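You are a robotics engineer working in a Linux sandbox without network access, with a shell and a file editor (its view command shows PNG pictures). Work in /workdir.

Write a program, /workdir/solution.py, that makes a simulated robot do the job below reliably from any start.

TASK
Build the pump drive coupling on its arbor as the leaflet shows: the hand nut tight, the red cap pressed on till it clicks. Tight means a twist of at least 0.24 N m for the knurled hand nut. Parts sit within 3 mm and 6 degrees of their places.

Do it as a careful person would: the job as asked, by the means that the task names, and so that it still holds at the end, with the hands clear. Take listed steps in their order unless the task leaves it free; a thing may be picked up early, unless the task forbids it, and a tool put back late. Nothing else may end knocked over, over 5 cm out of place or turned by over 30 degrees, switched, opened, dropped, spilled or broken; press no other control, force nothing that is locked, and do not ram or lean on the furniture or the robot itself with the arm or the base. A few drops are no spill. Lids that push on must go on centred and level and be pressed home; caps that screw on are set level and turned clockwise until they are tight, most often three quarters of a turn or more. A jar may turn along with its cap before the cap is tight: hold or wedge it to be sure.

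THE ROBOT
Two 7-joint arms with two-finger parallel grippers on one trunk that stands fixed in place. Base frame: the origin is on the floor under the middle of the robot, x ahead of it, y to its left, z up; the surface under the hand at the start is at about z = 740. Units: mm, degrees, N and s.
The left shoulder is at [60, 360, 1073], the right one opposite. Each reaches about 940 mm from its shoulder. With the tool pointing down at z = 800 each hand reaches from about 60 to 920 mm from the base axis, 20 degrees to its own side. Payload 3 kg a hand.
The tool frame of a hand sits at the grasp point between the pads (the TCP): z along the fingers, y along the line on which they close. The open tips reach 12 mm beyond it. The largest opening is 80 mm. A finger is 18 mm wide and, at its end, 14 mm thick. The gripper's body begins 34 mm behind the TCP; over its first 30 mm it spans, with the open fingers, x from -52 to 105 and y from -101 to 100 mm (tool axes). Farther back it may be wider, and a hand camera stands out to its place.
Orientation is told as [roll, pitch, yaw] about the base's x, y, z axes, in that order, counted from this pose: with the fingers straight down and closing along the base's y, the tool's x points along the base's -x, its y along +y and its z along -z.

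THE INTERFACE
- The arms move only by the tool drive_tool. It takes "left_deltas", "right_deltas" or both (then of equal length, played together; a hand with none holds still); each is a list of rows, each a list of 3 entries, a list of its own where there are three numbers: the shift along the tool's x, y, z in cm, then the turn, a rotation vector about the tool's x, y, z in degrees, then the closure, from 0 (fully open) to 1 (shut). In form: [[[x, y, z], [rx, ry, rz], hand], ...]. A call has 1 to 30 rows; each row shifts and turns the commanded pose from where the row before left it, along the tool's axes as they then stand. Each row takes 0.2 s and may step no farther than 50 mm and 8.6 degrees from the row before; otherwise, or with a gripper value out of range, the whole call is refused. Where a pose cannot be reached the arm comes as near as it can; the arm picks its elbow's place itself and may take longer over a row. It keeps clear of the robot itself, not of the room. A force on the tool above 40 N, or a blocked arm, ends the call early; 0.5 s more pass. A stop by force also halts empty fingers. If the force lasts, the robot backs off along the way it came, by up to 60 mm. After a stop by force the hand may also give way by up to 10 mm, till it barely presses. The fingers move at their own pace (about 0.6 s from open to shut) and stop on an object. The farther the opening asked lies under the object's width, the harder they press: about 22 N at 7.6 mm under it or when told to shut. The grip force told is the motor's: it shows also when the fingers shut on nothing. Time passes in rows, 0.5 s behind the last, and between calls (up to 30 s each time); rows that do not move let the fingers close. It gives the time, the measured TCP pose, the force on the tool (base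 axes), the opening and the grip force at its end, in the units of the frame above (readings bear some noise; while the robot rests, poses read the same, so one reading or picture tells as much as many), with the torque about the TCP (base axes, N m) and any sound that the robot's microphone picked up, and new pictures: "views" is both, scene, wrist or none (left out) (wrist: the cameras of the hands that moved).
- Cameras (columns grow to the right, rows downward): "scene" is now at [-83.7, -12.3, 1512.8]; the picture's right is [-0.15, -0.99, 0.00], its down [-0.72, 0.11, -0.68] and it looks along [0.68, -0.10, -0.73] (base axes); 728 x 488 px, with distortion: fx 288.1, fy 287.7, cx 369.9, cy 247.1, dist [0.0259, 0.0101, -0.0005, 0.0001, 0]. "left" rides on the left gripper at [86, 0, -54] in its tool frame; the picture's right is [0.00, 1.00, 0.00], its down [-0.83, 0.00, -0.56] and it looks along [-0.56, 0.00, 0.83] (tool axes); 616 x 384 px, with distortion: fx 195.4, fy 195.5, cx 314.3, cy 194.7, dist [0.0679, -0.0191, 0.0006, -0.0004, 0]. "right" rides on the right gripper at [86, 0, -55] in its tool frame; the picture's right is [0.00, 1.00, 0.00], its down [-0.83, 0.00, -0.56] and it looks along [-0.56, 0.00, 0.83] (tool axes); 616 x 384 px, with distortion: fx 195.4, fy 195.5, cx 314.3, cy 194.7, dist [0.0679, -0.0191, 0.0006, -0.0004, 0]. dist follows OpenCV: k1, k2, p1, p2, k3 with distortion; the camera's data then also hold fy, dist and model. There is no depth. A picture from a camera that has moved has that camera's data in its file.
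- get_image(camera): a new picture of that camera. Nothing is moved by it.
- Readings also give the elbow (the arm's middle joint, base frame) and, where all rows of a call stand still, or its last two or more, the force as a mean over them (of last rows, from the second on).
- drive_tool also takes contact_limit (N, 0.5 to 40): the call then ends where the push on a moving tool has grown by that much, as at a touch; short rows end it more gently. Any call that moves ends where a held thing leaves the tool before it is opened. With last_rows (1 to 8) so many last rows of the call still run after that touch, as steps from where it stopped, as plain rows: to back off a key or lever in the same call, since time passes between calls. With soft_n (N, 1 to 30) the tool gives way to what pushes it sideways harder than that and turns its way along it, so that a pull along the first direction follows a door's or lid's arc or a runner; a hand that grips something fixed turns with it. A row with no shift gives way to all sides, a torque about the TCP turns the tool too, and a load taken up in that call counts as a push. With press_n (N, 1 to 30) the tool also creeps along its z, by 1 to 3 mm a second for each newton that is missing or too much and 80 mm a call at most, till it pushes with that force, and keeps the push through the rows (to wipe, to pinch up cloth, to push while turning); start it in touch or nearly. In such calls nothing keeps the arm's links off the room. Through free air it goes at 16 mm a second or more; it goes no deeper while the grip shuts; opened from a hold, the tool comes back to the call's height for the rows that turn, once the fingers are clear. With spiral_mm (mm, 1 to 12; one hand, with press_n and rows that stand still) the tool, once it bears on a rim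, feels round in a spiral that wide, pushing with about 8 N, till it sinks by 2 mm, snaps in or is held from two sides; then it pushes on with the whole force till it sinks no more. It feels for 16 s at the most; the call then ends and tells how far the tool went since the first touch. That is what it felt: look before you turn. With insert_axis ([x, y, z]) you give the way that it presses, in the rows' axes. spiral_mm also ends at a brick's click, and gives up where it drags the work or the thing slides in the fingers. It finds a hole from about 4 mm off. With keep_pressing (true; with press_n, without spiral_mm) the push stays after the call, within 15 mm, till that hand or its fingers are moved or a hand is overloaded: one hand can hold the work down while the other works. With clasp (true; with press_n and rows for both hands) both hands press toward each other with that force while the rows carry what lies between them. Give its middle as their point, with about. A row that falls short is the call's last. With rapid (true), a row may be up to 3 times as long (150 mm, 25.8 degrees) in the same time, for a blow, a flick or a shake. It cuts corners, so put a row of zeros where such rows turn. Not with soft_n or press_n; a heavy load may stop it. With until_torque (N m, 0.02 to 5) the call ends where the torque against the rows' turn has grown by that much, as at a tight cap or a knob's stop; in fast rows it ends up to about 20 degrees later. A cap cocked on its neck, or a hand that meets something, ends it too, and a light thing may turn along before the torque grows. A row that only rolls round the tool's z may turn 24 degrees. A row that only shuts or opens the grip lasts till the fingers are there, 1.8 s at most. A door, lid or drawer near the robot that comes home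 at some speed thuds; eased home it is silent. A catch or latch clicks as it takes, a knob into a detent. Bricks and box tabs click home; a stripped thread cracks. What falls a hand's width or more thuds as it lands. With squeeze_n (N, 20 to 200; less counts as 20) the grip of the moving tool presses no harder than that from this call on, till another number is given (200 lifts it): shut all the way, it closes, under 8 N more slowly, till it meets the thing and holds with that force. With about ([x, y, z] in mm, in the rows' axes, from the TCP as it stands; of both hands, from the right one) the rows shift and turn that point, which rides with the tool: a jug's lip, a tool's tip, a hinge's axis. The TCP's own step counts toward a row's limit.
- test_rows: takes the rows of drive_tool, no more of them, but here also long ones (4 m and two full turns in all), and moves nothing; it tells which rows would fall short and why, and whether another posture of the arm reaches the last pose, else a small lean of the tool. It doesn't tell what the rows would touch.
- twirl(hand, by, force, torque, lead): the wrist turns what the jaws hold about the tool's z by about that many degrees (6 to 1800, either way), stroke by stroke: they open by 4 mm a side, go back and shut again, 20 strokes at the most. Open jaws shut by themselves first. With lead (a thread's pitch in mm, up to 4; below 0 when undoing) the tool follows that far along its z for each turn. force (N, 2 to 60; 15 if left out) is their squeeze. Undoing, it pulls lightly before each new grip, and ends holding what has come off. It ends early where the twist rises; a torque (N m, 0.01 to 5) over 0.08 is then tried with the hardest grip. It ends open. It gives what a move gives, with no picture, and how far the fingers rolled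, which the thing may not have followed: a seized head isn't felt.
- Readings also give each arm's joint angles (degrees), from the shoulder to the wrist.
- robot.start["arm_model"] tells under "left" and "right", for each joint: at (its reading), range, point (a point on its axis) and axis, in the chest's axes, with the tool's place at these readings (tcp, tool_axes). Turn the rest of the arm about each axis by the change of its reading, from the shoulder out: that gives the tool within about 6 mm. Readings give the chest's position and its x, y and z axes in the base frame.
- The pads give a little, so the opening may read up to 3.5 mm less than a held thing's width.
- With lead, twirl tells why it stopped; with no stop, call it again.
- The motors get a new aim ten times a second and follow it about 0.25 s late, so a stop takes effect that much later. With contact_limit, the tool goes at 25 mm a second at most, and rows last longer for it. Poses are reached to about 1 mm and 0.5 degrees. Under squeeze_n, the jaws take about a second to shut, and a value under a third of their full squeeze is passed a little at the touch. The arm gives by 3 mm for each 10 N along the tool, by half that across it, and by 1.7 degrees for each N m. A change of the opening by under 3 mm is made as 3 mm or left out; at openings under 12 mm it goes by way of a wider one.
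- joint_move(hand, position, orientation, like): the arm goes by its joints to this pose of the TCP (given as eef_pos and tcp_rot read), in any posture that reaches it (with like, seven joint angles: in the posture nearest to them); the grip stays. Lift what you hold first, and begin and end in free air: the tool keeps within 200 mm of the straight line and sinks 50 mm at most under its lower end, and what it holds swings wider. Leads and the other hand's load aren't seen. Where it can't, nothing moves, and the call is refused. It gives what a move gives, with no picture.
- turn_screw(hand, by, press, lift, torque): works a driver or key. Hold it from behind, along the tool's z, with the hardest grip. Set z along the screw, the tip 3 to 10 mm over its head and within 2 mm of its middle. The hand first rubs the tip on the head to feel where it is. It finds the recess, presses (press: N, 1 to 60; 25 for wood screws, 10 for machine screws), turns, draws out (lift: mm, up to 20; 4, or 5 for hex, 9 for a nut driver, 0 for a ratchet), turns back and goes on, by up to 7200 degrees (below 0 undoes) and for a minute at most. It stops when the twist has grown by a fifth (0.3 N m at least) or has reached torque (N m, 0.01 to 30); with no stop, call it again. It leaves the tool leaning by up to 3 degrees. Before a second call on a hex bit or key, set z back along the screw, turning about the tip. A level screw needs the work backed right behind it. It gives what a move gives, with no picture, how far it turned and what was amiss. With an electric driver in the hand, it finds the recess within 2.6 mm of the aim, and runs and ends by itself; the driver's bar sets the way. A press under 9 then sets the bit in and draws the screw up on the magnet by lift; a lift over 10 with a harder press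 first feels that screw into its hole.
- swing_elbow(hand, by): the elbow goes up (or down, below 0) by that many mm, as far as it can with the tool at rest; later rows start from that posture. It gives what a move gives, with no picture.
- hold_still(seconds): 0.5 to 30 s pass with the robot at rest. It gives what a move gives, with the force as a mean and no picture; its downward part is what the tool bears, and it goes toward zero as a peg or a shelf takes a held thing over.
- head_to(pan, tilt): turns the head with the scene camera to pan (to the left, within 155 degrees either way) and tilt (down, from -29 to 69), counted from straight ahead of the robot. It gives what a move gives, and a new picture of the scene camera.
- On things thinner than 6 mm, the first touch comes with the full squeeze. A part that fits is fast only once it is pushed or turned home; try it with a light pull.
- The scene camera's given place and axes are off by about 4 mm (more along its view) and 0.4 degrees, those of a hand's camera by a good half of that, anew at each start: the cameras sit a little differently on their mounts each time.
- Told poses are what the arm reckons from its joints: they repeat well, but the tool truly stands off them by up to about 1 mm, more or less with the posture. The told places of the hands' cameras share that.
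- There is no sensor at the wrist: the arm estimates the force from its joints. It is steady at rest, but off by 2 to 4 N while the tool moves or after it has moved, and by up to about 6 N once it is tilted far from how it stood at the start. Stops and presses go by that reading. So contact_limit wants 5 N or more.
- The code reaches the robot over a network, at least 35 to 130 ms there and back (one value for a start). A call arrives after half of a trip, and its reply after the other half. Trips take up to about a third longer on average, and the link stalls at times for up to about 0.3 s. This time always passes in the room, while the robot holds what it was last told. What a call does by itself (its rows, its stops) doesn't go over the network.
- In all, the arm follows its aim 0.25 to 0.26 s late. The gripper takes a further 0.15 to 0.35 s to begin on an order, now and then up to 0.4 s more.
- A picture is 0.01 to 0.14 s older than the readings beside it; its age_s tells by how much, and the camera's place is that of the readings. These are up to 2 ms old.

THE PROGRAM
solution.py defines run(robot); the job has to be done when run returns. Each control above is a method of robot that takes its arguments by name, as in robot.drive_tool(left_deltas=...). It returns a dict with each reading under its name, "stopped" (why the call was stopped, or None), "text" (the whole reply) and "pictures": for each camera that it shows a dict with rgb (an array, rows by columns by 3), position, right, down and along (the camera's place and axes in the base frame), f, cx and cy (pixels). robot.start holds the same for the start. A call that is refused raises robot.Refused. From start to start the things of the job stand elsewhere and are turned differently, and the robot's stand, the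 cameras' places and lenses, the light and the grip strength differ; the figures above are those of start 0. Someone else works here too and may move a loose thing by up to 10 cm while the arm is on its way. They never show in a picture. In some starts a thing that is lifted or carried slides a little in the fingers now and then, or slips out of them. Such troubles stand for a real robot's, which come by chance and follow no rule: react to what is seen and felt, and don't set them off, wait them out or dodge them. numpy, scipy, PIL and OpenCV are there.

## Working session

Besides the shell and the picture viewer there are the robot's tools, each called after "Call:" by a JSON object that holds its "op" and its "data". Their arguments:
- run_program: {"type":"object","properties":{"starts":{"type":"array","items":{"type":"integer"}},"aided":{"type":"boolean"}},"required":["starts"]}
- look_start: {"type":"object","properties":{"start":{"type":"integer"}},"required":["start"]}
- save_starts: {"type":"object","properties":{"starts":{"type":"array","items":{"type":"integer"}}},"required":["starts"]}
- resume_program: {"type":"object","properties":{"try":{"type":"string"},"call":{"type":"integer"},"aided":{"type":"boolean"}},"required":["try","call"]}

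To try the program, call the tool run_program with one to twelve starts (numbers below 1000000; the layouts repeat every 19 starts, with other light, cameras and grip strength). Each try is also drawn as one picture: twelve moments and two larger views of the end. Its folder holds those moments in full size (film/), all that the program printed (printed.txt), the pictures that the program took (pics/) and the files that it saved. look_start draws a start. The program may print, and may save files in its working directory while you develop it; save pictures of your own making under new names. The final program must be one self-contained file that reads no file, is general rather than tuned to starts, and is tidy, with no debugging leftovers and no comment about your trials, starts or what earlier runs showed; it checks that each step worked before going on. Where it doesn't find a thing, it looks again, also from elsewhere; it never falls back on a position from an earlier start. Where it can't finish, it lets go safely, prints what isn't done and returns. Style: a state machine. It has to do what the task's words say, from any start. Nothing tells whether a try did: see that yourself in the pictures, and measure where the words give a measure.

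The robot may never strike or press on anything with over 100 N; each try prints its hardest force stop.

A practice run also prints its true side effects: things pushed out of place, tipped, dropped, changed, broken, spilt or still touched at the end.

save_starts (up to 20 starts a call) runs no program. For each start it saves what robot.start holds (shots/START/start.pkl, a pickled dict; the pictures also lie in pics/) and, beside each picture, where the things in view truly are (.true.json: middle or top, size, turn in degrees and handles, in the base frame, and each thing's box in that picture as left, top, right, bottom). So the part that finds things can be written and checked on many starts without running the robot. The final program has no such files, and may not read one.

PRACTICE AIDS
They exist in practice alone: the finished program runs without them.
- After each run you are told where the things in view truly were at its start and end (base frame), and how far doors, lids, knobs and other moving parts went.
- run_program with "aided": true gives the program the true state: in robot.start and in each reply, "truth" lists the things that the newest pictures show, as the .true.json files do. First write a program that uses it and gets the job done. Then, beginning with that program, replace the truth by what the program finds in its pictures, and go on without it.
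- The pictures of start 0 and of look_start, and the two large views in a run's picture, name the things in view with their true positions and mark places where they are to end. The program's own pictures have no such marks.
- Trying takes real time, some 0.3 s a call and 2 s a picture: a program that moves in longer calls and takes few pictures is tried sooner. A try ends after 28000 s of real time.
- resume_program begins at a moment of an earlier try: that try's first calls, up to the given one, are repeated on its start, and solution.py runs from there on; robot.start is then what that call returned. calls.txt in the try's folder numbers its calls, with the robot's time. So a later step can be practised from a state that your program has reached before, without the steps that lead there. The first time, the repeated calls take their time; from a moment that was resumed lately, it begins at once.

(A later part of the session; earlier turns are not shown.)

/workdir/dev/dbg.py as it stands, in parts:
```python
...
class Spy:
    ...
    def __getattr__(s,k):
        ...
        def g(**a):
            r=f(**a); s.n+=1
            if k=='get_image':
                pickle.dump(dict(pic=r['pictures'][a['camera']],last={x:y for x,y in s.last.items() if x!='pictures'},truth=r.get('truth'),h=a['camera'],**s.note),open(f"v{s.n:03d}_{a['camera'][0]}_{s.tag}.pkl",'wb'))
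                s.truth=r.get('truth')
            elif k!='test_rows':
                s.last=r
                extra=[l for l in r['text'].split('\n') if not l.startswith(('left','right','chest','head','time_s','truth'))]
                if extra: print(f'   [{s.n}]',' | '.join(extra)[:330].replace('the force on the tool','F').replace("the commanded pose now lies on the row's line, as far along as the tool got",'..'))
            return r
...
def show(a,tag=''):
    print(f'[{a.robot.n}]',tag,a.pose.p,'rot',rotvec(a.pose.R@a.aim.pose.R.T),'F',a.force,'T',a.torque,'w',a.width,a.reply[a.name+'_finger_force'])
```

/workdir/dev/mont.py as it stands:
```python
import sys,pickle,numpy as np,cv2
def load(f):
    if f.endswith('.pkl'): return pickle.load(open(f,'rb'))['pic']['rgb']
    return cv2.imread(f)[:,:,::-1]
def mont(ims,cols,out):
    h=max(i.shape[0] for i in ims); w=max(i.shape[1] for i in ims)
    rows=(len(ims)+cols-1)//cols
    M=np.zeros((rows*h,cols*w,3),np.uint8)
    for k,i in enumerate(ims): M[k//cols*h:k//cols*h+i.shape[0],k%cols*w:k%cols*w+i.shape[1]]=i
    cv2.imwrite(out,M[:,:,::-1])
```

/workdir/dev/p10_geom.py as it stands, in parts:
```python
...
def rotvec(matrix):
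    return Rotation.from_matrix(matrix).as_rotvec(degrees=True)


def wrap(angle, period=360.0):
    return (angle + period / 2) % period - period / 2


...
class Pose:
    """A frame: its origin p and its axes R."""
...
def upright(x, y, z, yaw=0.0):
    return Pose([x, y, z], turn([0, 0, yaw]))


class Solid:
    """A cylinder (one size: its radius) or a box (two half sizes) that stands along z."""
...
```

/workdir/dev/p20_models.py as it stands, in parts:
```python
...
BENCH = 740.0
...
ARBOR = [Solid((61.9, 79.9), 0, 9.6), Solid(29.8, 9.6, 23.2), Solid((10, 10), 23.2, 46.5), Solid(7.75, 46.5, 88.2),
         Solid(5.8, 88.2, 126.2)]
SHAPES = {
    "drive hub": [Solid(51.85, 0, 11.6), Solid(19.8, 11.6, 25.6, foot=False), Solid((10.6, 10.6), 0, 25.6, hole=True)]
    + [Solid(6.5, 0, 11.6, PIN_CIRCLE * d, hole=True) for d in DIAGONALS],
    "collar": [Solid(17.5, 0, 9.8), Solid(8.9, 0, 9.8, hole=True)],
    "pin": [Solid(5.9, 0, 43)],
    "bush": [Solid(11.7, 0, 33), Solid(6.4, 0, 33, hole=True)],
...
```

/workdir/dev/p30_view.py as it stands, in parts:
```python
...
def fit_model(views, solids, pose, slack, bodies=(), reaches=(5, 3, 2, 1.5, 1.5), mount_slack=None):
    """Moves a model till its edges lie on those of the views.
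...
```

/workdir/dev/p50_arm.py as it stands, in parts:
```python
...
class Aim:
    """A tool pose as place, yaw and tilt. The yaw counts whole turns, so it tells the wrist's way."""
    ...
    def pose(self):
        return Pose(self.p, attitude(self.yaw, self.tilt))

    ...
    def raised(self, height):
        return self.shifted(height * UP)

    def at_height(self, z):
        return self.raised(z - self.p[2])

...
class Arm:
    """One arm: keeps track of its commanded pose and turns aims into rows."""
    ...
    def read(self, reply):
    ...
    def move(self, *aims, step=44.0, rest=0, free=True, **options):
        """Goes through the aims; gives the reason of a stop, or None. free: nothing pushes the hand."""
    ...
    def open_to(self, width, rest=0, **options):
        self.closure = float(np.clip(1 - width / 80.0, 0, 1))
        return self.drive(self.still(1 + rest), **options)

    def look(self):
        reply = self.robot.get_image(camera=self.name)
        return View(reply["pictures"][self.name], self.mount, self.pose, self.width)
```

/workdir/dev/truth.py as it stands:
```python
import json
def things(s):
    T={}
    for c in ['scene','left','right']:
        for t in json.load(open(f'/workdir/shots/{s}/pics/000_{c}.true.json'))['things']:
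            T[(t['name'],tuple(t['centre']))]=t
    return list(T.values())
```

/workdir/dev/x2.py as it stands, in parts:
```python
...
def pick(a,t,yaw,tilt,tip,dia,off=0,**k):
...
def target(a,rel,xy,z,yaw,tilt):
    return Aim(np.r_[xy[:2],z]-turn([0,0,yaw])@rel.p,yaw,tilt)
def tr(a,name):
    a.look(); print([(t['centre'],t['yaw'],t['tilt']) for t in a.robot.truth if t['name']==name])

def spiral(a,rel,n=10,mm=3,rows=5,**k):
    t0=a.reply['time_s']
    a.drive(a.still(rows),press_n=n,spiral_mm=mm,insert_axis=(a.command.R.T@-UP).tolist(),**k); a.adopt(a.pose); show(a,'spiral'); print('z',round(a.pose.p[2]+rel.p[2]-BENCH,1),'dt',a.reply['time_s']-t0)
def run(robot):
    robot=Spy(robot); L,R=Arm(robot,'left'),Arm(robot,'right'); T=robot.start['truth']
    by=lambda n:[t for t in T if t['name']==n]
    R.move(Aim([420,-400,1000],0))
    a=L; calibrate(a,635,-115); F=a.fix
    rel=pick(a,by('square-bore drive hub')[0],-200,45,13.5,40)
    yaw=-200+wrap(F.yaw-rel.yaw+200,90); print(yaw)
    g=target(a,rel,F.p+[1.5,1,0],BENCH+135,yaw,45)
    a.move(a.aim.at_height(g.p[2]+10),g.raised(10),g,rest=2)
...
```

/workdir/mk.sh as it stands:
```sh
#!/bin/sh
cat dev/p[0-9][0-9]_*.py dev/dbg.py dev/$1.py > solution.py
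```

View /workdir/start0/pics/000_scene.png

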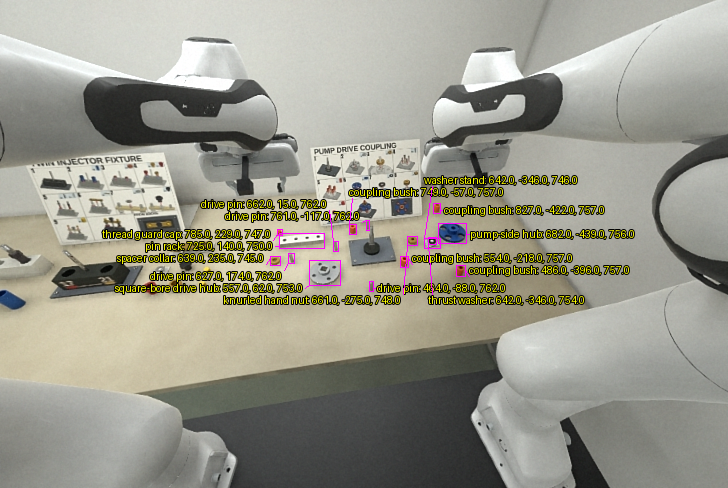

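```bash
cd /workdir && ls runs/007_start0 | head -80; tail -5 runs/007_start0/calls.txt | cut -c1-200; python3 -c "
import sys; sys.path.insert(0,'dev')
from truth import things
for t in things(0): print(t)
"
```

```text
calls.txt
film
film.png
pics
printed.txt
solution.py
v004_l_.pkl
v006_l_.pkl
v008_l_.pkl
v010_l_.pkl
v013_l_pickdrivehub.pkl
v015_l_pickdrivehub.pkl
v019_l_pickdrivehub.pkl
v026_l_putdrivehub.pkl
v029_l_pickcollar.pkl
v031_l_pickcollar.pkl
v035_l_pickcollar.pkl
v040_l_putcollar.pkl
v042_l_pickpin.pkl
v044_l_pickpin.pkl
v048_l_pickpin.pkl
v050_l_putpin.pkl
v053_l_putpin.pkl
v056_l_putpin.pkl
v058_l_pickpin.pkl
v060_l_pickpin.pkl
v064_l_pickpin.pkl
v067_l_putpin.pkl
v070_l_putpin.pkl
v073_l_putpin.pkl
v076_l_pickpin.pkl
v078_l_pickpin.pkl
v082_l_pickpin.pkl
v085_l_putpin.pkl
v088_l_putpin.pkl
v091_l_putpin.pkl
v095_r_putpin.pkl
v097_r_putpin.pkl
v099_r_putpin.pkl
v101_r_putpin.pkl
v104_r_pickpin.pkl
v106_r_pickpin.pkl
v110_r_pickpin.pkl
v112_r_putpin.pkl
v115_r_putpin.pkl
v118_r_putpin.pkl
v120_r_pickbush.pkl
v122_r_pickbush.pkl
v126_r_pickbush.pkl
v128_r_putbush.pkl
v131_r_putbush.pkl
v134_r_putbush.pkl
v136_r_pickbush.pkl
v138_r_pickbush.pkl
v142_r_pickbush.pkl
v145_r_putbush.pkl
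v147_r_putbush.pkl
v150_r_putbush.pkl
v152_r_pickbush.pkl
v154_r_pickbush.pkl
v158_r_pickbush.pkl
v160_r_putbush.pkl
v162_r_putbush.pkl
v165_r_putbush.pkl
v168_r_pickbush.pkl
v170_r_pickbush.pkl
v174_r_pickbush.pkl
v176_r_putbush.pkl
v178_r_putbush.pkl
v181_r_putbush.pkl
v183_r_pickpumphub.pkl
v185_r_pickpumphub.pkl
v189_r_pickpumphub.pkl
v191_r_putpumphub.pkl
v193_r_putpumphub.pkl
v196_r_putpumphub.pkl
192 349.9 s drive_tool
193 350.0 s get_image
194 351.6 s drive_tool
195 353.4 s drive_tool
196 353.5 s get_image
{'name': 'drive pin', 'centre': [761.0, -117.0, 762.0], 'size': [12.0, 12.0, 44.0], 'yaw': -132.0, 'tilt': 0, 'foot_top_z': [740.0, 784.0], 'box': [386, 211, 396, 224]}
{'name': 'coupling bush', 'centre': [554.0, -218.0, 757.0], 'size': [23.0, 23.0, 34.0], 'yaw': 105.0, 'tilt': 0, 'foot_top_z': [740.0, 774.0], 'box': [356, 131, 371, 148]}
{'name': 'drive pin', 'centre': [662.0, 15.0, 762.0], 'size': [12.0, 12.0, 44.0], 'yaw': -90.0, 'tilt': 0, 'foot_top_z': [740.0, 784.0], 'box': [451, 178, 468, 192]}
{'name': 'coupling bush', 'centre': [749.0, -57.0, 757.0], 'size': [23.0, 23.0, 34.0], 'yaw': 65.0, 'tilt': 0, 'foot_top_z': [740.0, 774.0], 'box': [408, 206, 422, 220]}
{'name': 'drive pin', 'centre': [627.0, 174.0, 762.0], 'size': [12.0, 12.0, 44.0], 'yaw': -58.0, 'tilt': 0, 'foot_top_z': [740.0, 784.0], 'box': [530, 165, 555, 179]}
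{'name': 'coupling bush', 'centre': [827.0, -422.0, 757.0], 'size': [23.0, 23.0, 34.0], 'yaw': -90.0, 'tilt': 0, 'foot_top_z': [740.0, 774.0], 'box': [273, 227, 283, 241]}
{'name': 'drive pin', 'centre': [464.0, -88.0, 762.0], 'size': [12.0, 12.0, 44.0], 'yaw': -160.0, 'tilt': 0, 'foot_top_z': [740.0, 784.0], 'box': [437, 82, 459, 94]}
{'name': 'coupling bush', 'centre': [486.0, -396.0, 757.0], 'size': [23.0, 23.0, 34.0], 'yaw': -148.0, 'tilt': 0, 'foot_top_z': [740.0, 774.0], 'box': [265, 94, 281, 112]}
{'name': 'square-bore drive hub', 'centre': [557.0, 62.0, 753.0], 'size': [104.0, 104.0, 26.0], 'yaw': 66.0, 'tilt': 0, 'foot_top_z': [740.0, 766.0], 'box': [469, 109, 534, 162]}
{'name': 'spacer collar', 'centre': [639.0, 235.0, 745.0], 'size': [35.0, 35.0, 10.0], 'yaw': 168.0, 'tilt': 0, 'foot_top_z': [740.0, 750.0], 'box': [550, 165, 572, 181]}
{'name': 'pump-side hub', 'centre': [682.0, -439.0, 756.0], 'size': [104.0, 104.0, 32.0], 'yaw': -179.0, 'tilt': 0, 'foot_top_z': [740.0, 772.0], 'box': [243, 169, 287, 207]}
{'name': 'thrust washer', 'centre': [642.0, -346.0, 754.0], 'size': [31.0, 31.0, 4.0], 'yaw': -85.0, 'tilt': 0, 'foot_top_z': [752.0, 756.0], 'box': [296, 170, 310, 182]}
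{'name': 'knurled hand nut', 'centre': [661.0, -275.0, 748.0], 'size': [34.0, 34.0, 16.0], 'yaw': 8.0, 'tilt': 0, 'foot_top_z': [740.0, 756.0], 'box': [325, 175, 340, 190]}
{'name': 'thread guard cap', 'centre': [785.0, 229.0, 747.0], 'size': [16.0, 17.0, 14.0], 'yaw': -105.0, 'tilt': 0, 'foot_top_z': [740.0, 754.0], 'box': [513, 218, 525, 226]}
{'name': 'washer stand', 'centre': [642.0, -346.0, 746.0], 'size': [48.0, 40.0, 12.0], 'yaw': -85.0, 'tilt': 0, 'foot_top_z': [740.0, 752.0], 'box': [293, 165, 314, 183]}
{'name': 'pin rack', 'centre': [725.0, 140.0, 750.0], 'size': [164.0, 40.0, 20.0], 'yaw': -90.0, 'tilt': 0, 'foot_top_z': [740.0, 760.0], 'box': [458, 196, 541, 213]}
```

```bash
cd /workdir && python3 - <<'E'
import re
s=open('dev/dbg.py').read()
s=s.replace("'time_s','truth'))]","'time_s','truth','stops so far'))]")
open('dev/dbg.py','w').write(s)
x=open('dev/x2.py').read()
head=x[:x.index('def run(robot)')]
open('dev/xlib.py','w').write(head)
E
cat > dev/x3b.py <<'E'
def run(robot):
    robot=Spy(robot)
    r=robot.hold_still(seconds=0.5); robot.start=r
    L,R=Arm(robot,'left'),Arm(robot,'right')
    a=R
    print(a.aim.p,a.aim.yaw,a.aim.tilt)
    a.closure=0
    vs=[]; ax,ay=635,-115
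    robot.tag='cal'
    for yaw in (0,90,180):
        a.move(Aim([ax,ay,915],yaw,0),rest=2); vs.append(a.look())
    print([(t['name'],t['centre'],t['yaw']) for t in robot.truth])
    H=[t for t in robot.truth if t['name']=='pump-side hub'][0]
    hub=(SHAPES['pump hub'],upright(*H['centre'][:2],800,H['yaw']))
    f=fit_model(vs,ARBOR,upright(ax,ay,BENCH),[10,10,.7,0,0,3],bodies=[hub,([Solid(52,24,60)],upright(ax,ay,BENCH))],reaches=(7,5,3,2,1.5,1.5),mount_slack=[3,3,3,.3,.3,.3])
    a.mount=f.mount; F=f.pose; print('cal',f.pose.p,f.pose.yaw,f.support,f.mount)
    a.move(Aim([ax,ay,950],0))
    W=dict(name='thrust washer',centre=[642,-346,754],foot_top_z=[752,756],yaw=-85)
    N=dict(name='knurled hand nut',centre=[661,-275,748],foot_top_z=[740,756],yaw=8)
    C=dict(name='thread guard cap',centre=[785,229,747],foot_top_z=[740,754],yaw=8)
    rel=pick(a,W,5,0,-3,32)
    g=target(a,rel,F.p,BENCH+135,5,0)
    a.move(a.aim.at_height(g.p[2]+10),g.raised(10),g,rest=2); a.look()
    a.move(g.raised(-39),step=4,contact_limit=8); show(a,'down1'); print('z',a.pose.p[2]+rel.p[2]-BENCH); a.look()
    a.open_to(50)
    a.move(g,rest=2); tr(a,'thrust washer')
    rel=pick(a,N,90,0,4,34)
    g=target(a,rel,F.p,BENCH+135,90,0)
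    a.move(a.aim.at_height(g.p[2]+10),g.raised(10),g,rest=2); a.look()
    a.move(g.raised(-20),step=2,contact_limit=6); show(a,'down1'); print('z',a.pose.p[2]+rel.p[2]-BENCH); tr(a,'knurled hand nut')
    for k in range(3):
        r=a.read(robot.twirl(hand='right',by=720,force=15,torque=0.4,lead=1.75)); print(r['text']); show(a,'tw'); tr(a,'knurled hand nut')
E
cat dev/xlib.py dev/x3b.py > dev/x3.py; ./mk.sh x3
```

```text
(no output)
```

Call:
{"op": "resume_program", "data": {"try": "007_start0", "call": 196, "aided": true}}

```text
start 0: the program ran to its end; ended at 466 s after 41 calls; force stops 1, the hardest at 40 N; side effects: none; picture: runs/008_start0/film.png
truly, at the start (base frame, mm): drive pin middle [761.0, -117.0, 762.0], turned -132.0 degrees; coupling bush middle [554.0, -218.0, 757.0], turned 105.0 degrees; drive pin middle [662.0, 15.0, 762.0], turned -90.0 degrees; coupling bush middle [749.0, -57.0, 757.0], turned 65.0 degrees; drive pin middle [627.0, 174.0, 762.0], turned -58.0 degrees; coupling bush middle [827.0, -422.0, 757.0], turned -90.0 degrees; drive pin middle [464.0, -88.0, 762.0], turned -160.0 degrees; coupling bush middle [486.0, -396.0, 757.0], turned -148.0 degrees; square-bore drive hub middle [557.0, 62.0, 753.0], turned 66.0 degrees; spacer collar middle [639.0, 235.0, 745.0], turned 168.0 degrees; pump-side hub middle [682.0, -439.0, 756.0], turned -179.0 degrees; thrust washer middle [642.0, -346.0, 754.0], turned -85.0 degrees; knurled hand nut middle [661.0, -275.0, 748.0], turned 8.0 degrees; thread guard cap middle [785.0, 229.0, 747.0], turned -105.0 degrees; washer stand middle [642.0, -346.0, 746.0], turned -85.0 degrees; pin rack middle [725.0, 140.0, 750.0], turned -90.0 degrees
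truly, at the end (base frame, mm): drive pin middle [661.0, -142.0, 788.0], turned -147.0 degrees; coupling bush middle [661.0, -89.0, 793.0], turned 127.0 degrees; drive pin middle [661.0, -89.0, 788.0], turned -59.0 degrees; coupling bush middle [609.0, -89.0, 793.0], turned 173.0 degrees; drive pin middle [609.0, -89.0, 788.0], turned 99.0 degrees; coupling bush middle [608.0, -141.0, 793.0], turned -56.0 degrees; drive pin middle [608.0, -141.0, 788.0], turned 79.0 degrees; coupling bush middle [661.0, -142.0, 793.0], turned -173.0 degrees; square-bore drive hub middle [635.0, -115.0, 777.0], turned 90.0 degrees; spacer collar middle [635.0, -115.0, 795.0], turned 78.0 degrees; pump-side hub middle [635.0, -115.0, 816.0], turned 180.0 degrees; thrust washer middle [634.0, -115.0, 834.0], turned -85.0 degrees; knurled hand nut middle [635.0, -115.0, 854.0], turned 166.0 degrees; thread guard cap middle [785.0, 229.0, 747.0], turned -105.0 degrees; coupling leaflet middle [896.0, -141.0, 873.0], turned -89.0 degrees; washer stand middle [642.0, -346.0, 746.0], turned -85.0 degrees
6.9]
stops so far: 1, the hardest at 40 N
fingers rolled: 200.0
strokes: 2
stopped: the grip shut on nothing
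[36] tw [ 634.8 -116.   878.1] rot [  0.05  -0.31 -20.1 ] F [-1.3  2.1 -0.4] T [-0.3  -0.42 -0.29] w 11.4 22.1
[([635.0, -115.0, 854.0], 166.0, 0)]
   [38] fingers rolled: 205.0 | strokes: 4 | stopped: the grip shut on nothing
time_s: 463.9
left_eef_pos: [419.9, 400.0, 998.4]
left_tcp_rot: [-0.1, 0.0, 0.1]
left_ft_force: [0.0, 0.2, 1.5]
left_mean force: [-0.02, 0.11, 1.45]
left_ft_torque: [-0.07, -0.02, -0.19]
left_width: 30.0
left_finger_force: 0.1
left_joint angles: [-16.2, -27.7, 10.2, 157.6, 6.2, 49.9, -11.1]
left_elbow: [-8.1, 325.1, 1390.8]
right_eef_pos: [634.7, -116.5, 879.9]
right_tcp_rot: [0.5, -0.2, -59.8]
right_ft_force: [0.9, -0.5, 1.0]
right_mean force: [0.76, -0.46, 1.04]
right_ft_torque: [0.03, -0.02, -0.24]
right_width: 0.0
right_finger_force: 17.5
right_joint angles: [61.3, 34.9, -41.2, 109.8, 31.1, 46.4, 63.0]
right_elbow: [218.9, -182.9, 1297.0]
chest position: [-0.1, -0.0, 1073.1]
chest axes: [[1.0, 0.0, 0.0], [0.0, 1.0, 0.0], [0.0, 0.0, 1.0]]
head pan, tilt: [-8.7, 46.9]
stops so far: 1, the hardest at 40 N
fingers rolled: 205.0
strokes: 4
stopped: the grip shut on nothing
[38] tw [ 634.7 -116.5  879.9] rot [   0.72   -0.09 -149.8 ] F [ 0.9 -0.5  1. ] T [ 0.03 -0.02 -0.24] w 0.0 17.5
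[([635.0, -115.0, 854.0], 166.0, 0)]
   [40] fingers rolled: 0.0 | strokes: 0 | stopped: the jaws are shut, and hold nothing
time_s: 466.1
left_eef_pos: [419.9, 400.0, 998.4]
left_tcp_rot: [-0.1, 0.0, 0.1]
left_ft_force: [0.0, 0.1, 1.5]
left_mean force: [0.0, 0.13, 1.45]
left_ft_torque: [-0.06, -0.03, -0.2]
left_width: 30.0
left_finger_force: 0.1
left_joint angles: [-16.2, -27.7, 10.2, 157.6, 6.2, 49.9, -11.1]
left_elbow: [-8.1, 325.1, 1390.8]
right_eef_pos: [634.7, -116.5, 879.8]
right_tcp_rot: [0.5, -0.2, -59.8]
right_ft_force: [1.0, -0.5, 0.8]
right_mean force: [0.93, -0.56, 0.94]
right_ft_torque: [0.01, -0.01, -0.25]
right_width: 0.0
right_finger_force: 17.0
right_joint angles: [61.3, 34.9, -41.2, 109.8, 31.1, 46.4, 63.0]
right_elbow: [218.9, -182.9, 1297.0]
chest position: [-0.1, -0.0, 1073.1]
chest axes: [[1.0, 0.0, 0.0], [0.0, 1.0, 0.0], [0.0, 0.0, 1.0]]
head pan, tilt: [-8.7, 46.9]
stops so far: 1, the hardest at 40 N
fingers rolled: 0.0
strokes: 0
stopped: the jaws are shut, and hold nothing
[40] tw [ 634.7 -116.5  879.8] rot [   0.72   -0.09 -149.8 ] F [ 1.  -0.5  0.8] T [ 0.01 -0.01 -0.25] w 0.0 17.0
[([635.0, -115.0, 854.0], 166.0, 0)]
```

```bash
cd /workdir && grep -v -E '^(left|right|chest|head|time_s|stops so)' runs/008_start0/printed.txt | cut -c1-330 | head -50; ls runs/008_start0; python3 - <<'E'
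import sys,glob; sys.path.insert(0,'dev')
from mont import *
fs=sorted(glob.glob('runs/008_start0/v*.pkl'))[3:]
print(fs)
mont([load(f)[::-1,::-1][20:330,158:458] for f in fs],5,'pics/m.png')
E
```

```text
[ 633.1 -116.7  907.8] -0.8996509345040522 -0.20000060922741625
[('drive pin', [661.0, -142.0, 788.0], -147.0), ('coupling bush', [661.0, -89.0, 793.0], 127.0), ('drive pin', [661.0, -89.0, 788.0], -59.0), ('coupling bush', [609.0, -89.0, 793.0], 173.0), ('drive pin', [609.0, -89.0, 788.0], 99.0), ('coupling bush', [608.0, -141.0, 793.0], -56.0), ('drive pin', [608.0, -141.0, 788.0], 79.0), 
cal [ 633.41 -115.99  739.83] -0.4886034614521624 0.8760434985160828 [ 1.84  1.27 -2.89  0.01  0.1   0.03]
washer [-1.58 -0.83 -0.01] -85.0 0.853412926197052
[15] lift [ 640.  -347.5  780.9] rot [-0.09 -0.11 -0.1 ] F [ 1.9  1.5 -2. ] T [-0.15  0.09 -0.15] w 30.0 21.2
inhand [ 0.7  -0.09  0.1 ] [-0.57 -0.42 -0.  ] 0.7788139581680298
[19] down1 [ 633.  -115.9  845.5] rot [ 0.   0.  -0.1] F [ 0.2  0.8 -1.2] T [-0.18  0.01 -0.09] w 30.0 22.2
z 96.5
[([634.0, -115.0, 834.0], -85.0, 0)]
nut [-2.49 -1.36  0.18] 8.0 0.8676043748855591
[30] lift [ 658.6 -276.1  776.4] rot [-0.1  0.1  0.2] F [ 1.7  1.7 -1.8] T [-0.34  0.08 -0.09] w 35.0 22.7
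inhand [-0.12  2.1   0.35] [-0.04 -0.08 -0.  ] 0.8493656516075134
   [34] stopped in row 7 (right hand): F changed by as much as was asked; ..
[34] down1 [ 634.4 -116.2  882. ] rot [-0.1  0.1  0.2] F [-1.2 -0.7 -0.3] T [-0.04 -0.33 -0.19] w 35.0 22.4
z 126.0
[([635.0, -114.0, 874.0], 8.0, 0)]
   [36] fingers rolled: 200.0 | strokes: 2 | stopped: the grip shut on nothing
fingers rolled: 200.0
strokes: 2
stopped: the grip shut on nothing
[36] tw [ 634.8 -116.   878.1] rot [  0.05  -0.31 -20.1 ] F [-1.3  2.1 -0.4] T [-0.3  -0.42 -0.29] w 11.4 22.1
[([635.0, -115.0, 854.0], 166.0, 0)]
   [38] fingers rolled: 205.0 | strokes: 4 | stopped: the grip shut on nothing
fingers rolled: 205.0
strokes: 4
stopped: the grip shut on nothing
[38] tw [ 634.7 -116.5  879.9] rot [   0.72   -0.09 -149.8 ] F [ 0.9 -0.5  1. ] T [ 0.03 -0.02 -0.24] w 0.0 17.5
[([635.0, -115.0, 854.0], 166.0, 0)]
   [40] fingers rolled: 0.0 | strokes: 0 | stopped: the jaws are shut, and hold nothing
fingers rolled: 0.0
strokes: 0
stopped: the jaws are shut, and hold nothing
[40] tw [ 634.7 -116.5  879.8] rot [   0.72   -0.09 -149.8 ] F [ 1.  -0.5  0.8] T [ 0.01 -0.01 -0.25] w 0.0 17.0
[([635.0, -115.0, 854.0], 166.0, 0)]
calls.txt
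film
film.png
pics
printed.txt
solution.py
v003_r_cal.pkl
v005_r_cal.pkl
v007_r_cal.pkl
v010_r_pickwasher.pkl
v012_r_pickwasher.pkl
v016_r_pickwasher.pkl
v018_r_putwasher.pkl
v020_r_putwasher.pkl
v023_r_putwasher.pkl
v025_r_picknut.pkl
v027_r_picknut.pkl
v031_r_picknut.pkl
v033_r_putnut.pkl
v035_r_putnut.pkl
v037_r_putnut.pkl
v039_r_putnut.pkl
v041_r_putnut.pkl
['runs/008_start0/v010_r_pickwasher.pkl', 'runs/008_start0/v012_r_pickwasher.pkl', 'runs/008_start0/v016_r_pickwasher.pkl', 'runs/008_start0/v018_r_putwasher.pkl', 'runs/008_start0/v020_r_putwasher.pkl', 'runs/008_start0/v023_r_putwasher.pkl', 'runs/008_start0/v025_r_picknut.pkl', 'runs/008_start0/v027_r_picknut.pkl', 'runs/008_start0/v031_r_picknut.pkl', 'runs/008_start0/v033_r_putnut.pkl', 'runs/008_start0/v035_r_putnut.pkl', 'runs/008_start0/v037_r_putnut.pkl', 'runs/008_start0/v039_r_putnut.pkl', 'runs/008_start0/v041_r_putnut.pkl']
```

View /workdir/pics/m.png

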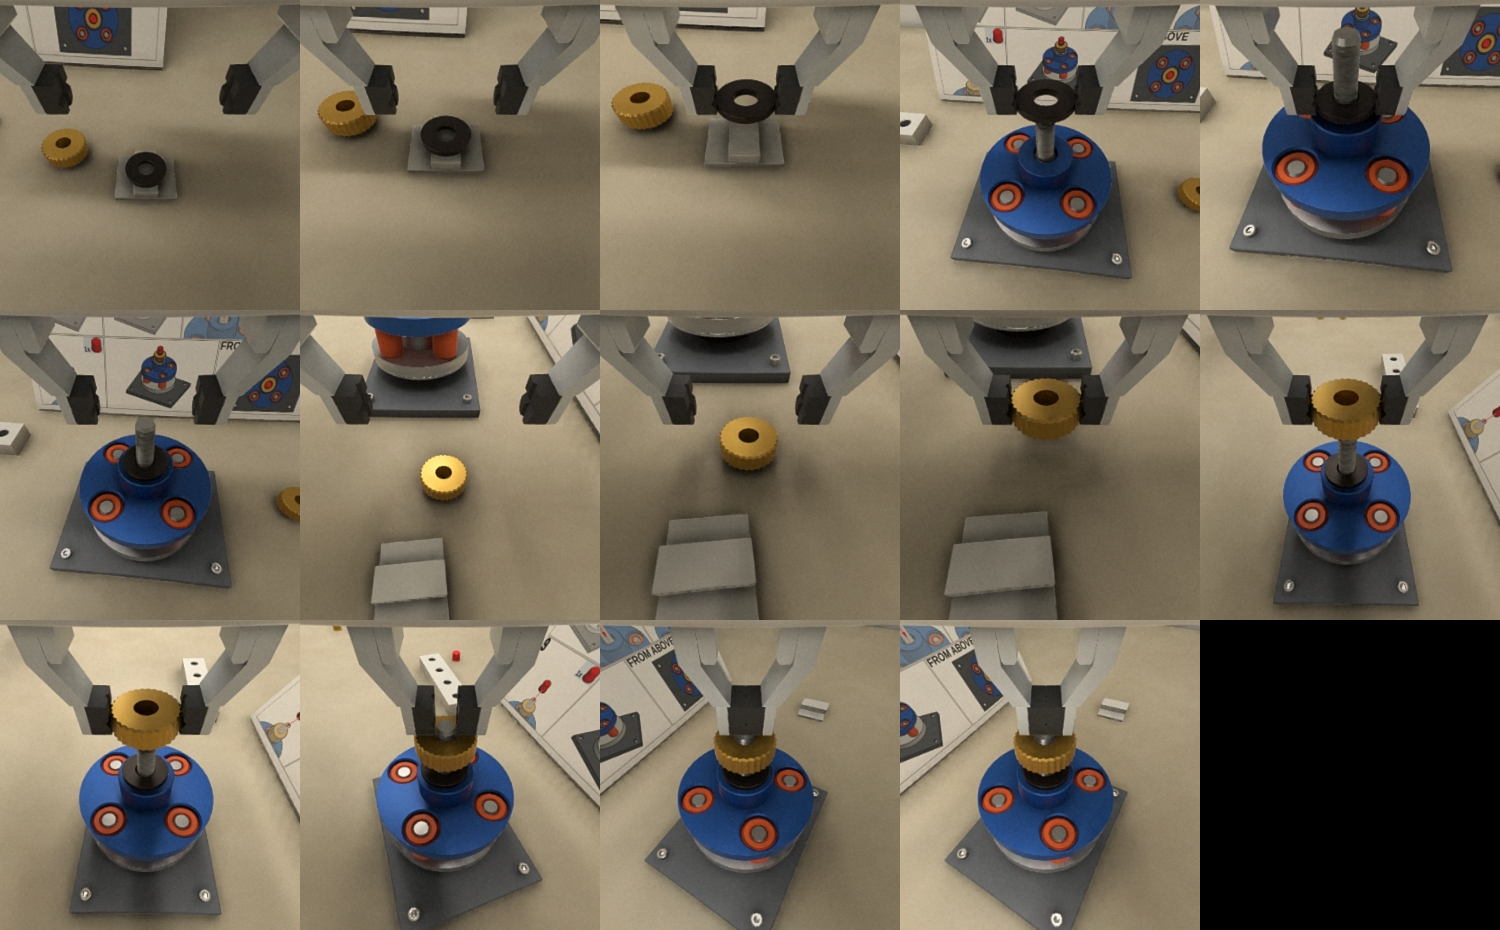

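```bash
cd /workdir && sed -n '228,240p' runs/008_start0/calls.txt; cat > dev/x3b.py <<'E'
def run(robot):
    robot=Spy(robot)
    r=robot.hold_still(seconds=0.5); robot.start=r
    L,R=Arm(robot,'left'),Arm(robot,'right')
    a=R; a.closure=1
    print(a.aim.p,a.aim.yaw,a.aim.tilt)
    rel=Pose([0,0,-16])
    spiral(a,rel,n=6,mm=2); tr(a,'knurled hand nut')
    for k in range(12):
        t=a.reply['time_s']
        r=a.read(robot.twirl(hand='right',by=360,force=15,torque=0.4,lead=1.75)); show(a,'tw'); print(a.reply['time_s']-t); tr(a,'knurled hand nut')
        if r['stopped']: print({k:v for k,v in r.items() if not k.startswith(('left','right','pict','truth','text'))})
E
cat dev/xlib.py dev/x3b.py > dev/x3.py; ./mk.sh x3
```

```text
228 404.1 s drive_tool
229 404.2 s get_image
230 406.1 s drive_tool
231 406.1 s get_image
232 428.1 s twirl
233 428.1 s get_image
234 463.9 s twirl
235 464.0 s get_image
236 466.1 s twirl
237 466.2 s get_image
```

Call:
{"op": "resume_program", "data": {"try": "008_start0", "call": 231, "aided": true}}

```text
start 0: the program ran to its end; ended at 804 s after 27 calls; force stops 0; side effects: none; picture: runs/009_start0/film.png
truly, at the start (base frame, mm): drive pin middle [761.0, -117.0, 762.0], turned -132.0 degrees; coupling bush middle [554.0, -218.0, 757.0], turned 105.0 degrees; drive pin middle [662.0, 15.0, 762.0], turned -90.0 degrees; coupling bush middle [749.0, -57.0, 757.0], turned 65.0 degrees; drive pin middle [627.0, 174.0, 762.0], turned -58.0 degrees; coupling bush middle [827.0, -422.0, 757.0], turned -90.0 degrees; drive pin middle [464.0, -88.0, 762.0], turned -160.0 degrees; coupling bush middle [486.0, -396.0, 757.0], turned -148.0 degrees; square-bore drive hub middle [557.0, 62.0, 753.0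], turned 66.0 degrees; spacer collar middle [639.0, 235.0, 745.0], turned 168.0 degrees; pump-side hub middle [682.0, -439.0, 756.0], turned -179.0 degrees; thrust washer middle [642.0, -346.0, 754.0], turned -85.0 degrees; knurled hand nut middle [661.0, -275.0, 748.0], turned 8.0 degrees; thread guard cap middle [785.0, 229.0, 747.0], turned -105.0 degrees; washer stand middle [642.0, -346.0, 746.0], turned -85.0 degrees; pin rack middle [725.0, 140.0, 750.0], turned -90.0 degrees
truly, at the end (base frame, mm): coupling bush middle [663.0, -90.0, 793.0], turned 124.0 degrees; drive pin middle [662.0, -90.0, 788.0], turned -59.0 degrees; coupling bush middle [610.0, -88.0, 793.0], turned 173.0 degrees; drive pin middle [610.0, -88.0, 788.0], turned 99.0 degrees; coupling bush middle [607.0, -140.0, 793.0], turned -58.0 degrees; drive pin middle [608.0, -140.0, 788.0], turned 78.0 degrees; coupling bush middle [660.0, -143.0, 793.0], turned -175.0 degrees; square-bore drive hub middle [635.0, -115.0, 777.0], turned 89.0 degrees; pump-side hub middle [635.0, -115.0, 816.0], turned 176.0 degrees; thrust washer middle [634.0, -115.0, 834.0], turned -91.0 degrees; knurled hand nut middle [635.0, -115.0, 844.0], turned -36.0 degrees; thread guard cap middle [785.0, 229.0, 747.0], turned -105.0 degrees; coupling leaflet middle [896.0, -141.0, 873.0], turned -89.0 degrees; washer stand middle [642.0, -346.0, 746.0], turned -85.0 degrees; pin rack middle [725.0, 140.0, 750.0], turned -90.0 degrees; inlet dust cap middle [565.0, 460.0, 748.0], turned -90.0 degrees
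T [-0.05 -0.01 -0.15] w 52.1 0.1
28.30000000000001
[([635.0, -115.0, 851.0], 1.0, 0)]
   [8] fingers rolled: 360.0 | strokes: 3
[8] tw [ 635.1 -116.2  857.1] rot [  0.    -0.16 179.6 ] F [ 0.1  1.2 -0.7] T [-0.25 -0.11 -0.18] w 52.1 0.1
28.599999999999966
[([635.0, -115.0, 849.0], 1.0, 0)]
   [10] fingers rolled: 360.0 | strokes: 3
[10] tw [ 635.1 -115.6  856.2] rot [  0.    -0.16 179.6 ] F [ 1.6 -0.1 -1.1] T [-0.05  0.15 -0.2 ] w 52.1 0.1
28.300000000000068
[([635.0, -115.0, 847.0], 1.0, 0)]
   [12] fingers rolled: 360.0 | strokes: 3
[12] tw [ 635.  -115.4  854.3] rot [ -0.47  -0.   179.3 ] F [0.5 0.2 0.7] T [ 0.01 -0.07 -0.22] w 52.1 0.0
28.899999999999977
[([635.0, -115.0, 846.0], 1.0, 0)]
   [14] fingers rolled: 360.0 | strokes: 3
[14] tw [ 635.1 -115.9  853.2] rot [ -0.16   0.15 179.5 ] F [0.8 2.6 0.8] T [-0.21 -0.06 -0.18] w 52.1 0.0
28.299999999999955
[([635.0, -115.0, 844.0], 1.0, 0)]
   [16] fingers rolled: 360.0 | strokes: 4
[16] tw [ 635.3 -115.1  855.1] rot [  0.07   0.73 167.5 ] F [-0.4  1.7 -1.5] T [-0.25 -0.22 -0.18] w 52.1 0.1
44.200000000000045
[([635.0, -115.0, 844.0], -28.0, 0)]
   [18] fingers rolled: 223.0 | strokes: 4 | stopped: the twist at the wrist rose to the torque asked for
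[18] tw [ 635.  -116.9  855.4] rot [0.29 0.12 4.1 ] F [-0.7 -0.4 -1.4] T [ 0.01 -0.18 -0.19] w 54.3 0.0
35.39999999999998
[([635.0, -115.0, 844.0], -22.0, 0)]
{'stopped': 'the twist at the wrist rose to the torque asked for', 'time_s': 658.0, 'chest position': [-0.1, -0.0, 1073.1], 'chest axes': [[1.0, 0.0, 0.0], [0.0, 1.0, 0.0], [0.0, 0.0, 1.0]], 'head pan, tilt': [-8.7, 46.9], 'stops so far': '1, the hardest at 40 N', 'fingers rolled': 223.0, 'strokes': 4}
   [20] fingers rolled: 360.0 | strokes: 5
[20] tw [ 635.4 -116.8  858. ] rot [  -0.16    0.15 -175.9 ] F [ 0.8 -0.2  0.1] T [-0.17 -0.06 -0.25] w 52.4 0.0
33.5
[([635.0, -115.0, 844.0], -29.0, 0)]
   [22] fingers rolled: 360.0 | strokes: 4
[22] tw [ 634.  -113.8  858.9] rot [  -0.46   -0.03 -174.8 ] F [ 1.8  1.3 -1.2] T [-0.13  0.04 -0.19] w 52.8 0.0
39.0
[([635.0, -115.0, 844.0], -31.0, 0)]
   [24] fingers rolled: 360.0 | strokes: 3
[24] tw [ 635.  -116.9  859.9] rot [  -0.18    0.45 -174.6 ] F [-0.9  1.7  0.9] T [-0.26 -0.2  -0.21] w 52.8 0.0
32.200000000000045
[([635.0, -115.0, 844.0], -34.0, 0)]
   [26] fingers rolled: 360.0 | strokes: 4
[26] tw [ 633.8 -115.3  861. ] rot [   0.    -0.  -114.4] F [-0.4  0.7  2. ] T [-0.19 -0.11 -0.28] w 54.0 0.1
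41.09999999999991
[([635.0, -115.0, 844.0], -36.0, 0)]
```

```bash
cd /workdir && head -14 runs/009_start0/printed.txt | cut -c1-400; tail -32 runs/009_start0/calls.txt; python3 - <<'E'
import sys,glob; sys.path.insert(0,'dev')
from mont import *
fs=sorted(glob.glob('runs/009_start0/v*.pkl'))[:10]
mont([load(f)[::-1,::-1][20:330,158:458] for f in fs],5,'pics/m.png')
E
```

```text
[ 633.6 -115.9  883.2] 90.19999999999999 0.1
   [2] the right tool went since the first touch: [0.1, 0.8, -0.3] | stopped in row 5 (right hand): it sank and bears again, or is held from two sides; the commanded pose is now the measured one
[2] spiral [ 634.8 -115.6  862.8] rot [-0.01  0.4  -0.  ] F [ 0.7  1.6 -0.7] T [-0.19 -0.27 -0.15] w 34.6 22.0
z 106.8 dt 9.0
[([635.0, -115.0, 854.0], 4.0, 0)]
   [4] fingers rolled: 360.0 | strokes: 3
[4] tw [ 635.  -115.7  861.1] rot [  0.46   0.48 179.9 ] F [ 0.1  1.  -0.4] T [-0.22 -0.17 -0.23] w 53.2 0.0
19.80000000000001
[([635.0, -115.0, 853.0], 2.0, 0)]
   [6] fingers rolled: 360.0 | strokes: 3
[6] tw [ 635.1 -116.   859.1] rot [  0.31   0.16 179.7 ] F [0.9 0.2 0.3] T [-0.05 -0.01 -0.15] w 52.1 0.1
28.30000000000001
[([635.0, -115.0, 851.0], 1.0, 0)]
   [8] fingers rolled: 360.0 | strokes: 3
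227 400.7 s get_image
228 404.1 s drive_tool
229 404.2 s get_image
230 406.1 s drive_tool
231 406.1 s get_image
232 407.2 s hold_still
233 416.2 s drive_tool
234 416.2 s get_image
235 436.0 s twirl
236 436.1 s get_image
237 464.3 s twirl
238 464.4 s get_image
239 492.9 s twirl
240 493.0 s get_image
241 521.2 s twirl
242 521.3 s get_image
243 550.1 s twirl
244 550.2 s get_image
245 578.4 s twirl
246 578.5 s get_image
247 622.6 s twirl
248 622.6 s get_image
249 658.0 s twirl
250 658.1 s get_image
251 691.5 s twirl
252 691.6 s get_image
253 730.5 s twirl
254 730.6 s get_image
255 762.7 s twirl
256 762.8 s get_image
257 803.8 s twirl
258 803.9 s get_image
```

View /workdir/pics/m.png

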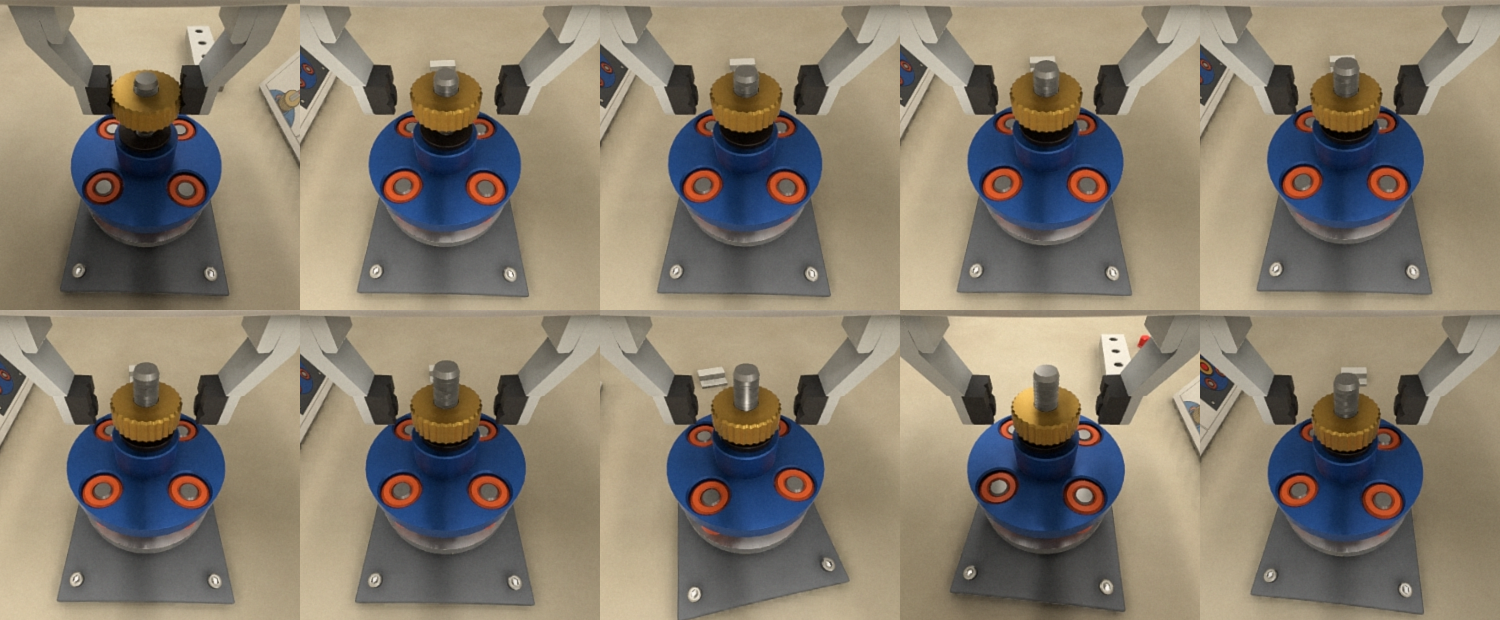

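```bash
cd /workdir && cat > dev/x3b.py <<'E'
def run(robot):
    robot=Spy(robot)
    r=robot.hold_still(seconds=0.5); robot.start=r
    L,R=Arm(robot,'left'),Arm(robot,'right')
    a=R; a.closure=1-52/80
    print(a.aim.p,a.aim.yaw,a.aim.tilt)
    p=np.array([635,-115.7,853.]); a.aim.yaw=90+wrap(a.aim.yaw-90)
    for rep in range(2):
        a.move(Aim(p,100),rest=2); a.move(Aim(p,90),rest=3); show(a,'open')
        a.open_to(0,rest=2); show(a,'shut')
        for k in range(1,14):
            a.move(Aim(p,90-5*k),rest=2,free=False); 
            a.look(); print(k*5,a.torque,a.force,a.width,a.reply['right_finger_force'],round(rotvec(a.pose.R@a.aim.pose.R.T)[2],1),[t['yaw'] for t in robot.truth if t['name'] in('knurled hand nut','thrust washer','pump-side hub')])
        a.open_to(52,rest=2); show(a,'opened'); tr(a,'knurled hand nut')
E
cat dev/xlib.py dev/x3b.py > dev/x3.py; ./mk.sh x3
```

```text
(no output)
```

Call:
{"op": "resume_program", "data": {"try": "009_start0", "call": 246, "aided": true}}

```text
start 0: the program ran to its end; ended at 633 s after 63 calls; force stops 0; side effects: none; picture: runs/010_start0/film.png
truly, at the start (base frame, mm): drive pin middle [761.0, -117.0, 762.0], turned -132.0 degrees; coupling bush middle [554.0, -218.0, 757.0], turned 105.0 degrees; drive pin middle [662.0, 15.0, 762.0], turned -90.0 degrees; coupling bush middle [749.0, -57.0, 757.0], turned 65.0 degrees; drive pin middle [627.0, 174.0, 762.0], turned -58.0 degrees; coupling bush middle [827.0, -422.0, 757.0], turned -90.0 degrees; drive pin middle [464.0, -88.0, 762.0], turned -160.0 degrees; coupling bush middle [486.0, -396.0, 757.0], turned -148.0 degrees; square-bore drive hub middle [557.0, 62.0, 753.0], turned 66.0 degrees; spacer collar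 middle [639.0, 235.0, 745.0], turned 168.0 degrees; pump-side hub middle [682.0, -439.0, 756.0], turned -179.0 degrees; thrust washer middle [642.0, -346.0, 754.0], turned -85.0 degrees; knurled hand nut middle [661.0, -275.0, 748.0], turned 8.0 degrees; thread guard cap middle [785.0, 229.0, 747.0], turned -105.0 degrees; washer stand middle [642.0, -346.0, 746.0], turned -85.0 degrees; pin rack middle [725.0, 140.0, 750.0], turned -90.0 degrees
truly, at the end (base frame, mm): drive pin middle [661.0, -142.0, 788.0], turned -147.0 degrees; coupling bush middle [662.0, -90.0, 793.0], turned 126.0 degrees; coupling bush middle [610.0, -88.0, 793.0], turned 172.0 degrees; drive pin middle [609.0, -88.0, 788.0], turned 99.0 degrees; coupling bush middle [608.0, -141.0, 793.0], turned -56.0 degrees; drive pin middle [608.0, -141.0, 788.0], turned 78.0 degrees; coupling bush middle [661.0, -142.0, 793.0], turned -174.0 degrees; square-bore drive hub middle [635.0, -115.0, 777.0], turned 89.0 degrees; pump-side hub middle [635.0, -115.0, 816.0], turned 177.0 degrees; thrust washer middle [634.0, -115.0, 834.0], turned -88.0 degrees; knurled hand nut middle [635.0, -115.0, 844.0], turned -25.0 degrees; thread guard cap middle [785.0, 229.0, 747.0], turned -105.0 degrees; washer stand middle [642.0, -346.0, 746.0], turned -85.0 degrees; coupling leaflet middle [896.0, -141.0, 873.0], turned -89.0 degrees; pin rack middle [725.0, 140.0, 750.0], turned -90.0 degrees; inlet dust cap middle [565.0, 460.0, 748.0], turned -90.0 degrees
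 0.05  0.14 -0.16] w 34.2 21.5
5 [ 0.   -0.15 -0.03] [-1.9 -3.6  3.1] 34.2 21.8 0.2 [180.0, -85.0, -4.0]
10 [-0.31 -0.24  0.15] [-3.2 -1.5  1.8] 34.2 22.5 0.2 [179.0, -85.0, -9.0]
15 [-0.26  0.31  0.07] [ 1.6 -0.9 -0.1] 34.2 22.1 0.5 [179.0, -86.0, -14.0]
20 [-0.05  0.01  0.09] [-1.  -2.1  2.8] 34.2 21.6 0.6 [179.0, -86.0, -18.0]
25 [ 0.03 -0.17  0.22] [ 0.9  0.6 -0.5] 34.6 21.7 0.4 [179.0, -86.0, -21.0]
30 [-0.08 -0.05  0.05] [0.5 0.7 0.2] 35.0 21.5 0.4 [179.0, -86.0, -21.0]
35 [ 0.1  -0.06 -0.12] [ 1.3  0.3 -0.9] 35.3 22.0 0.2 [179.0, -87.0, -22.0]
40 [-0.05 -0.05 -0.14] [ 0.   0.9 -0.8] 35.3 21.9 0.1 [179.0, -87.0, -22.0]
45 [-0.03 -0.31 -0.17] [-1.1  0.4 -0.1] 35.0 22.2 0.1 [179.0, -87.0, -22.0]
50 [-0.12 -0.05 -0.25] [ 0.2  0.7 -0.3] 34.2 21.6 -0.2 [179.0, -87.0, -22.0]
55 [-0.23 -0.11  0.01] [ 2.8  0.  -0.1] 34.2 21.8 0.5 [178.0, -87.0, -23.0]
60 [-0.28 -0.2   0.  ] [ 0.6  0.5 -0.1] 35.0 22.2 0.3 [178.0, -87.0, -23.0]
65 [ 0.03 -0.11  0.02] [ 0.4 -0.8  0.5] 35.3 21.5 0.3 [178.0, -87.0, -23.0]
[31] opened [ 635.2 -115.7  853. ] rot [ 0.04 -0.09 -0.2 ] F [ 0.1 -0.1  0.1] T [-0.02 -0.15 -0.23] w 52.1 0.0
[([635.0, -115.0, 844.0], -23.0, 0)]
[34] open [ 635.2 -115.5  852.5] rot [ 0.3 -0.2  0.1] F [0.6 1.6 0.7] T [-0.17 -0.09 -0.11] w 52.1 0.1
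[35] shut [ 635.  -115.6  852.5] rot [ 0.3 -0.2  0.2] F [1.5 2.3 0.5] T [-0.21 -0.15 -0.19] w 35.0 21.8
5 [0.1  0.   0.05] [-0.8  0.6 -1. ] 35.3 22.7 0.3 [178.0, -87.0, -23.0]
10 [-0.24 -0.25 -0.03] [-0.7  1.   1. ] 35.3 22.6 0.2 [178.0, -87.0, -24.0]
15 [ 0.06 -0.37 -0.06] [ 0.4  0.4 -0.3] 35.0 22.0 0.2 [178.0, -88.0, -24.0]
20 [-0.2  -0.19 -0.26] [-4.3  0.7  0.2] 34.6 21.6 -0.1 [178.0, -87.0, -24.0]
25 [-0.15 -0.19 -0.19] [-0.8 -0.2  0.1] 34.2 20.3 0.4 [178.0, -88.0, -24.0]
30 [0.03 0.   0.1 ] [ 1.8 -0.1 -0.3] 34.6 21.8 0.5 [178.0, -88.0, -24.0]
35 [-0.4  -0.33 -0.01] [-0.9  2.1 -0.2] 35.0 22.3 0.4 [178.0, -88.0, -24.0]
40 [-0.12 -0.12 -0.07] [-0.5  1.1 -0.5] 35.3 22.1 0.3 [178.0, -88.0, -24.0]
45 [-0.23 -0.04 -0.1 ] [ 1.4  1.3 -1.2] 35.0 21.7 0.1 [178.0, -88.0, -25.0]
50 [-0.06 -0.29 -0.15] [-1.3  0.4  0.7] 34.6 21.9 -0.1 [178.0, -88.0, -24.0]
55 [-0.12 -0.14  0.05] [-0.5  0.9 -1.7] 34.2 20.5 0.2 [178.0, -88.0, -25.0]
60 [ 0.28 -0.28  0.09] [-0.7 -1.4  0. ] 34.6 21.6 0.3 [177.0, -88.0, -25.0]
65 [ 0.07  0.02 -0.08] [ 2.2 -0.7 -0.9] 35.0 22.5 0.2 [177.0, -88.0, -25.0]
[62] opened [ 635.  -115.9  853.5] rot [ 0.13 -0.05  0.2 ] F [ 1.7 -0.2 -1.1] T [-0.07 -0.07 -0.28] w 52.1 0.0
[([635.0, -115.0, 844.0], -25.0, 0)]
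```

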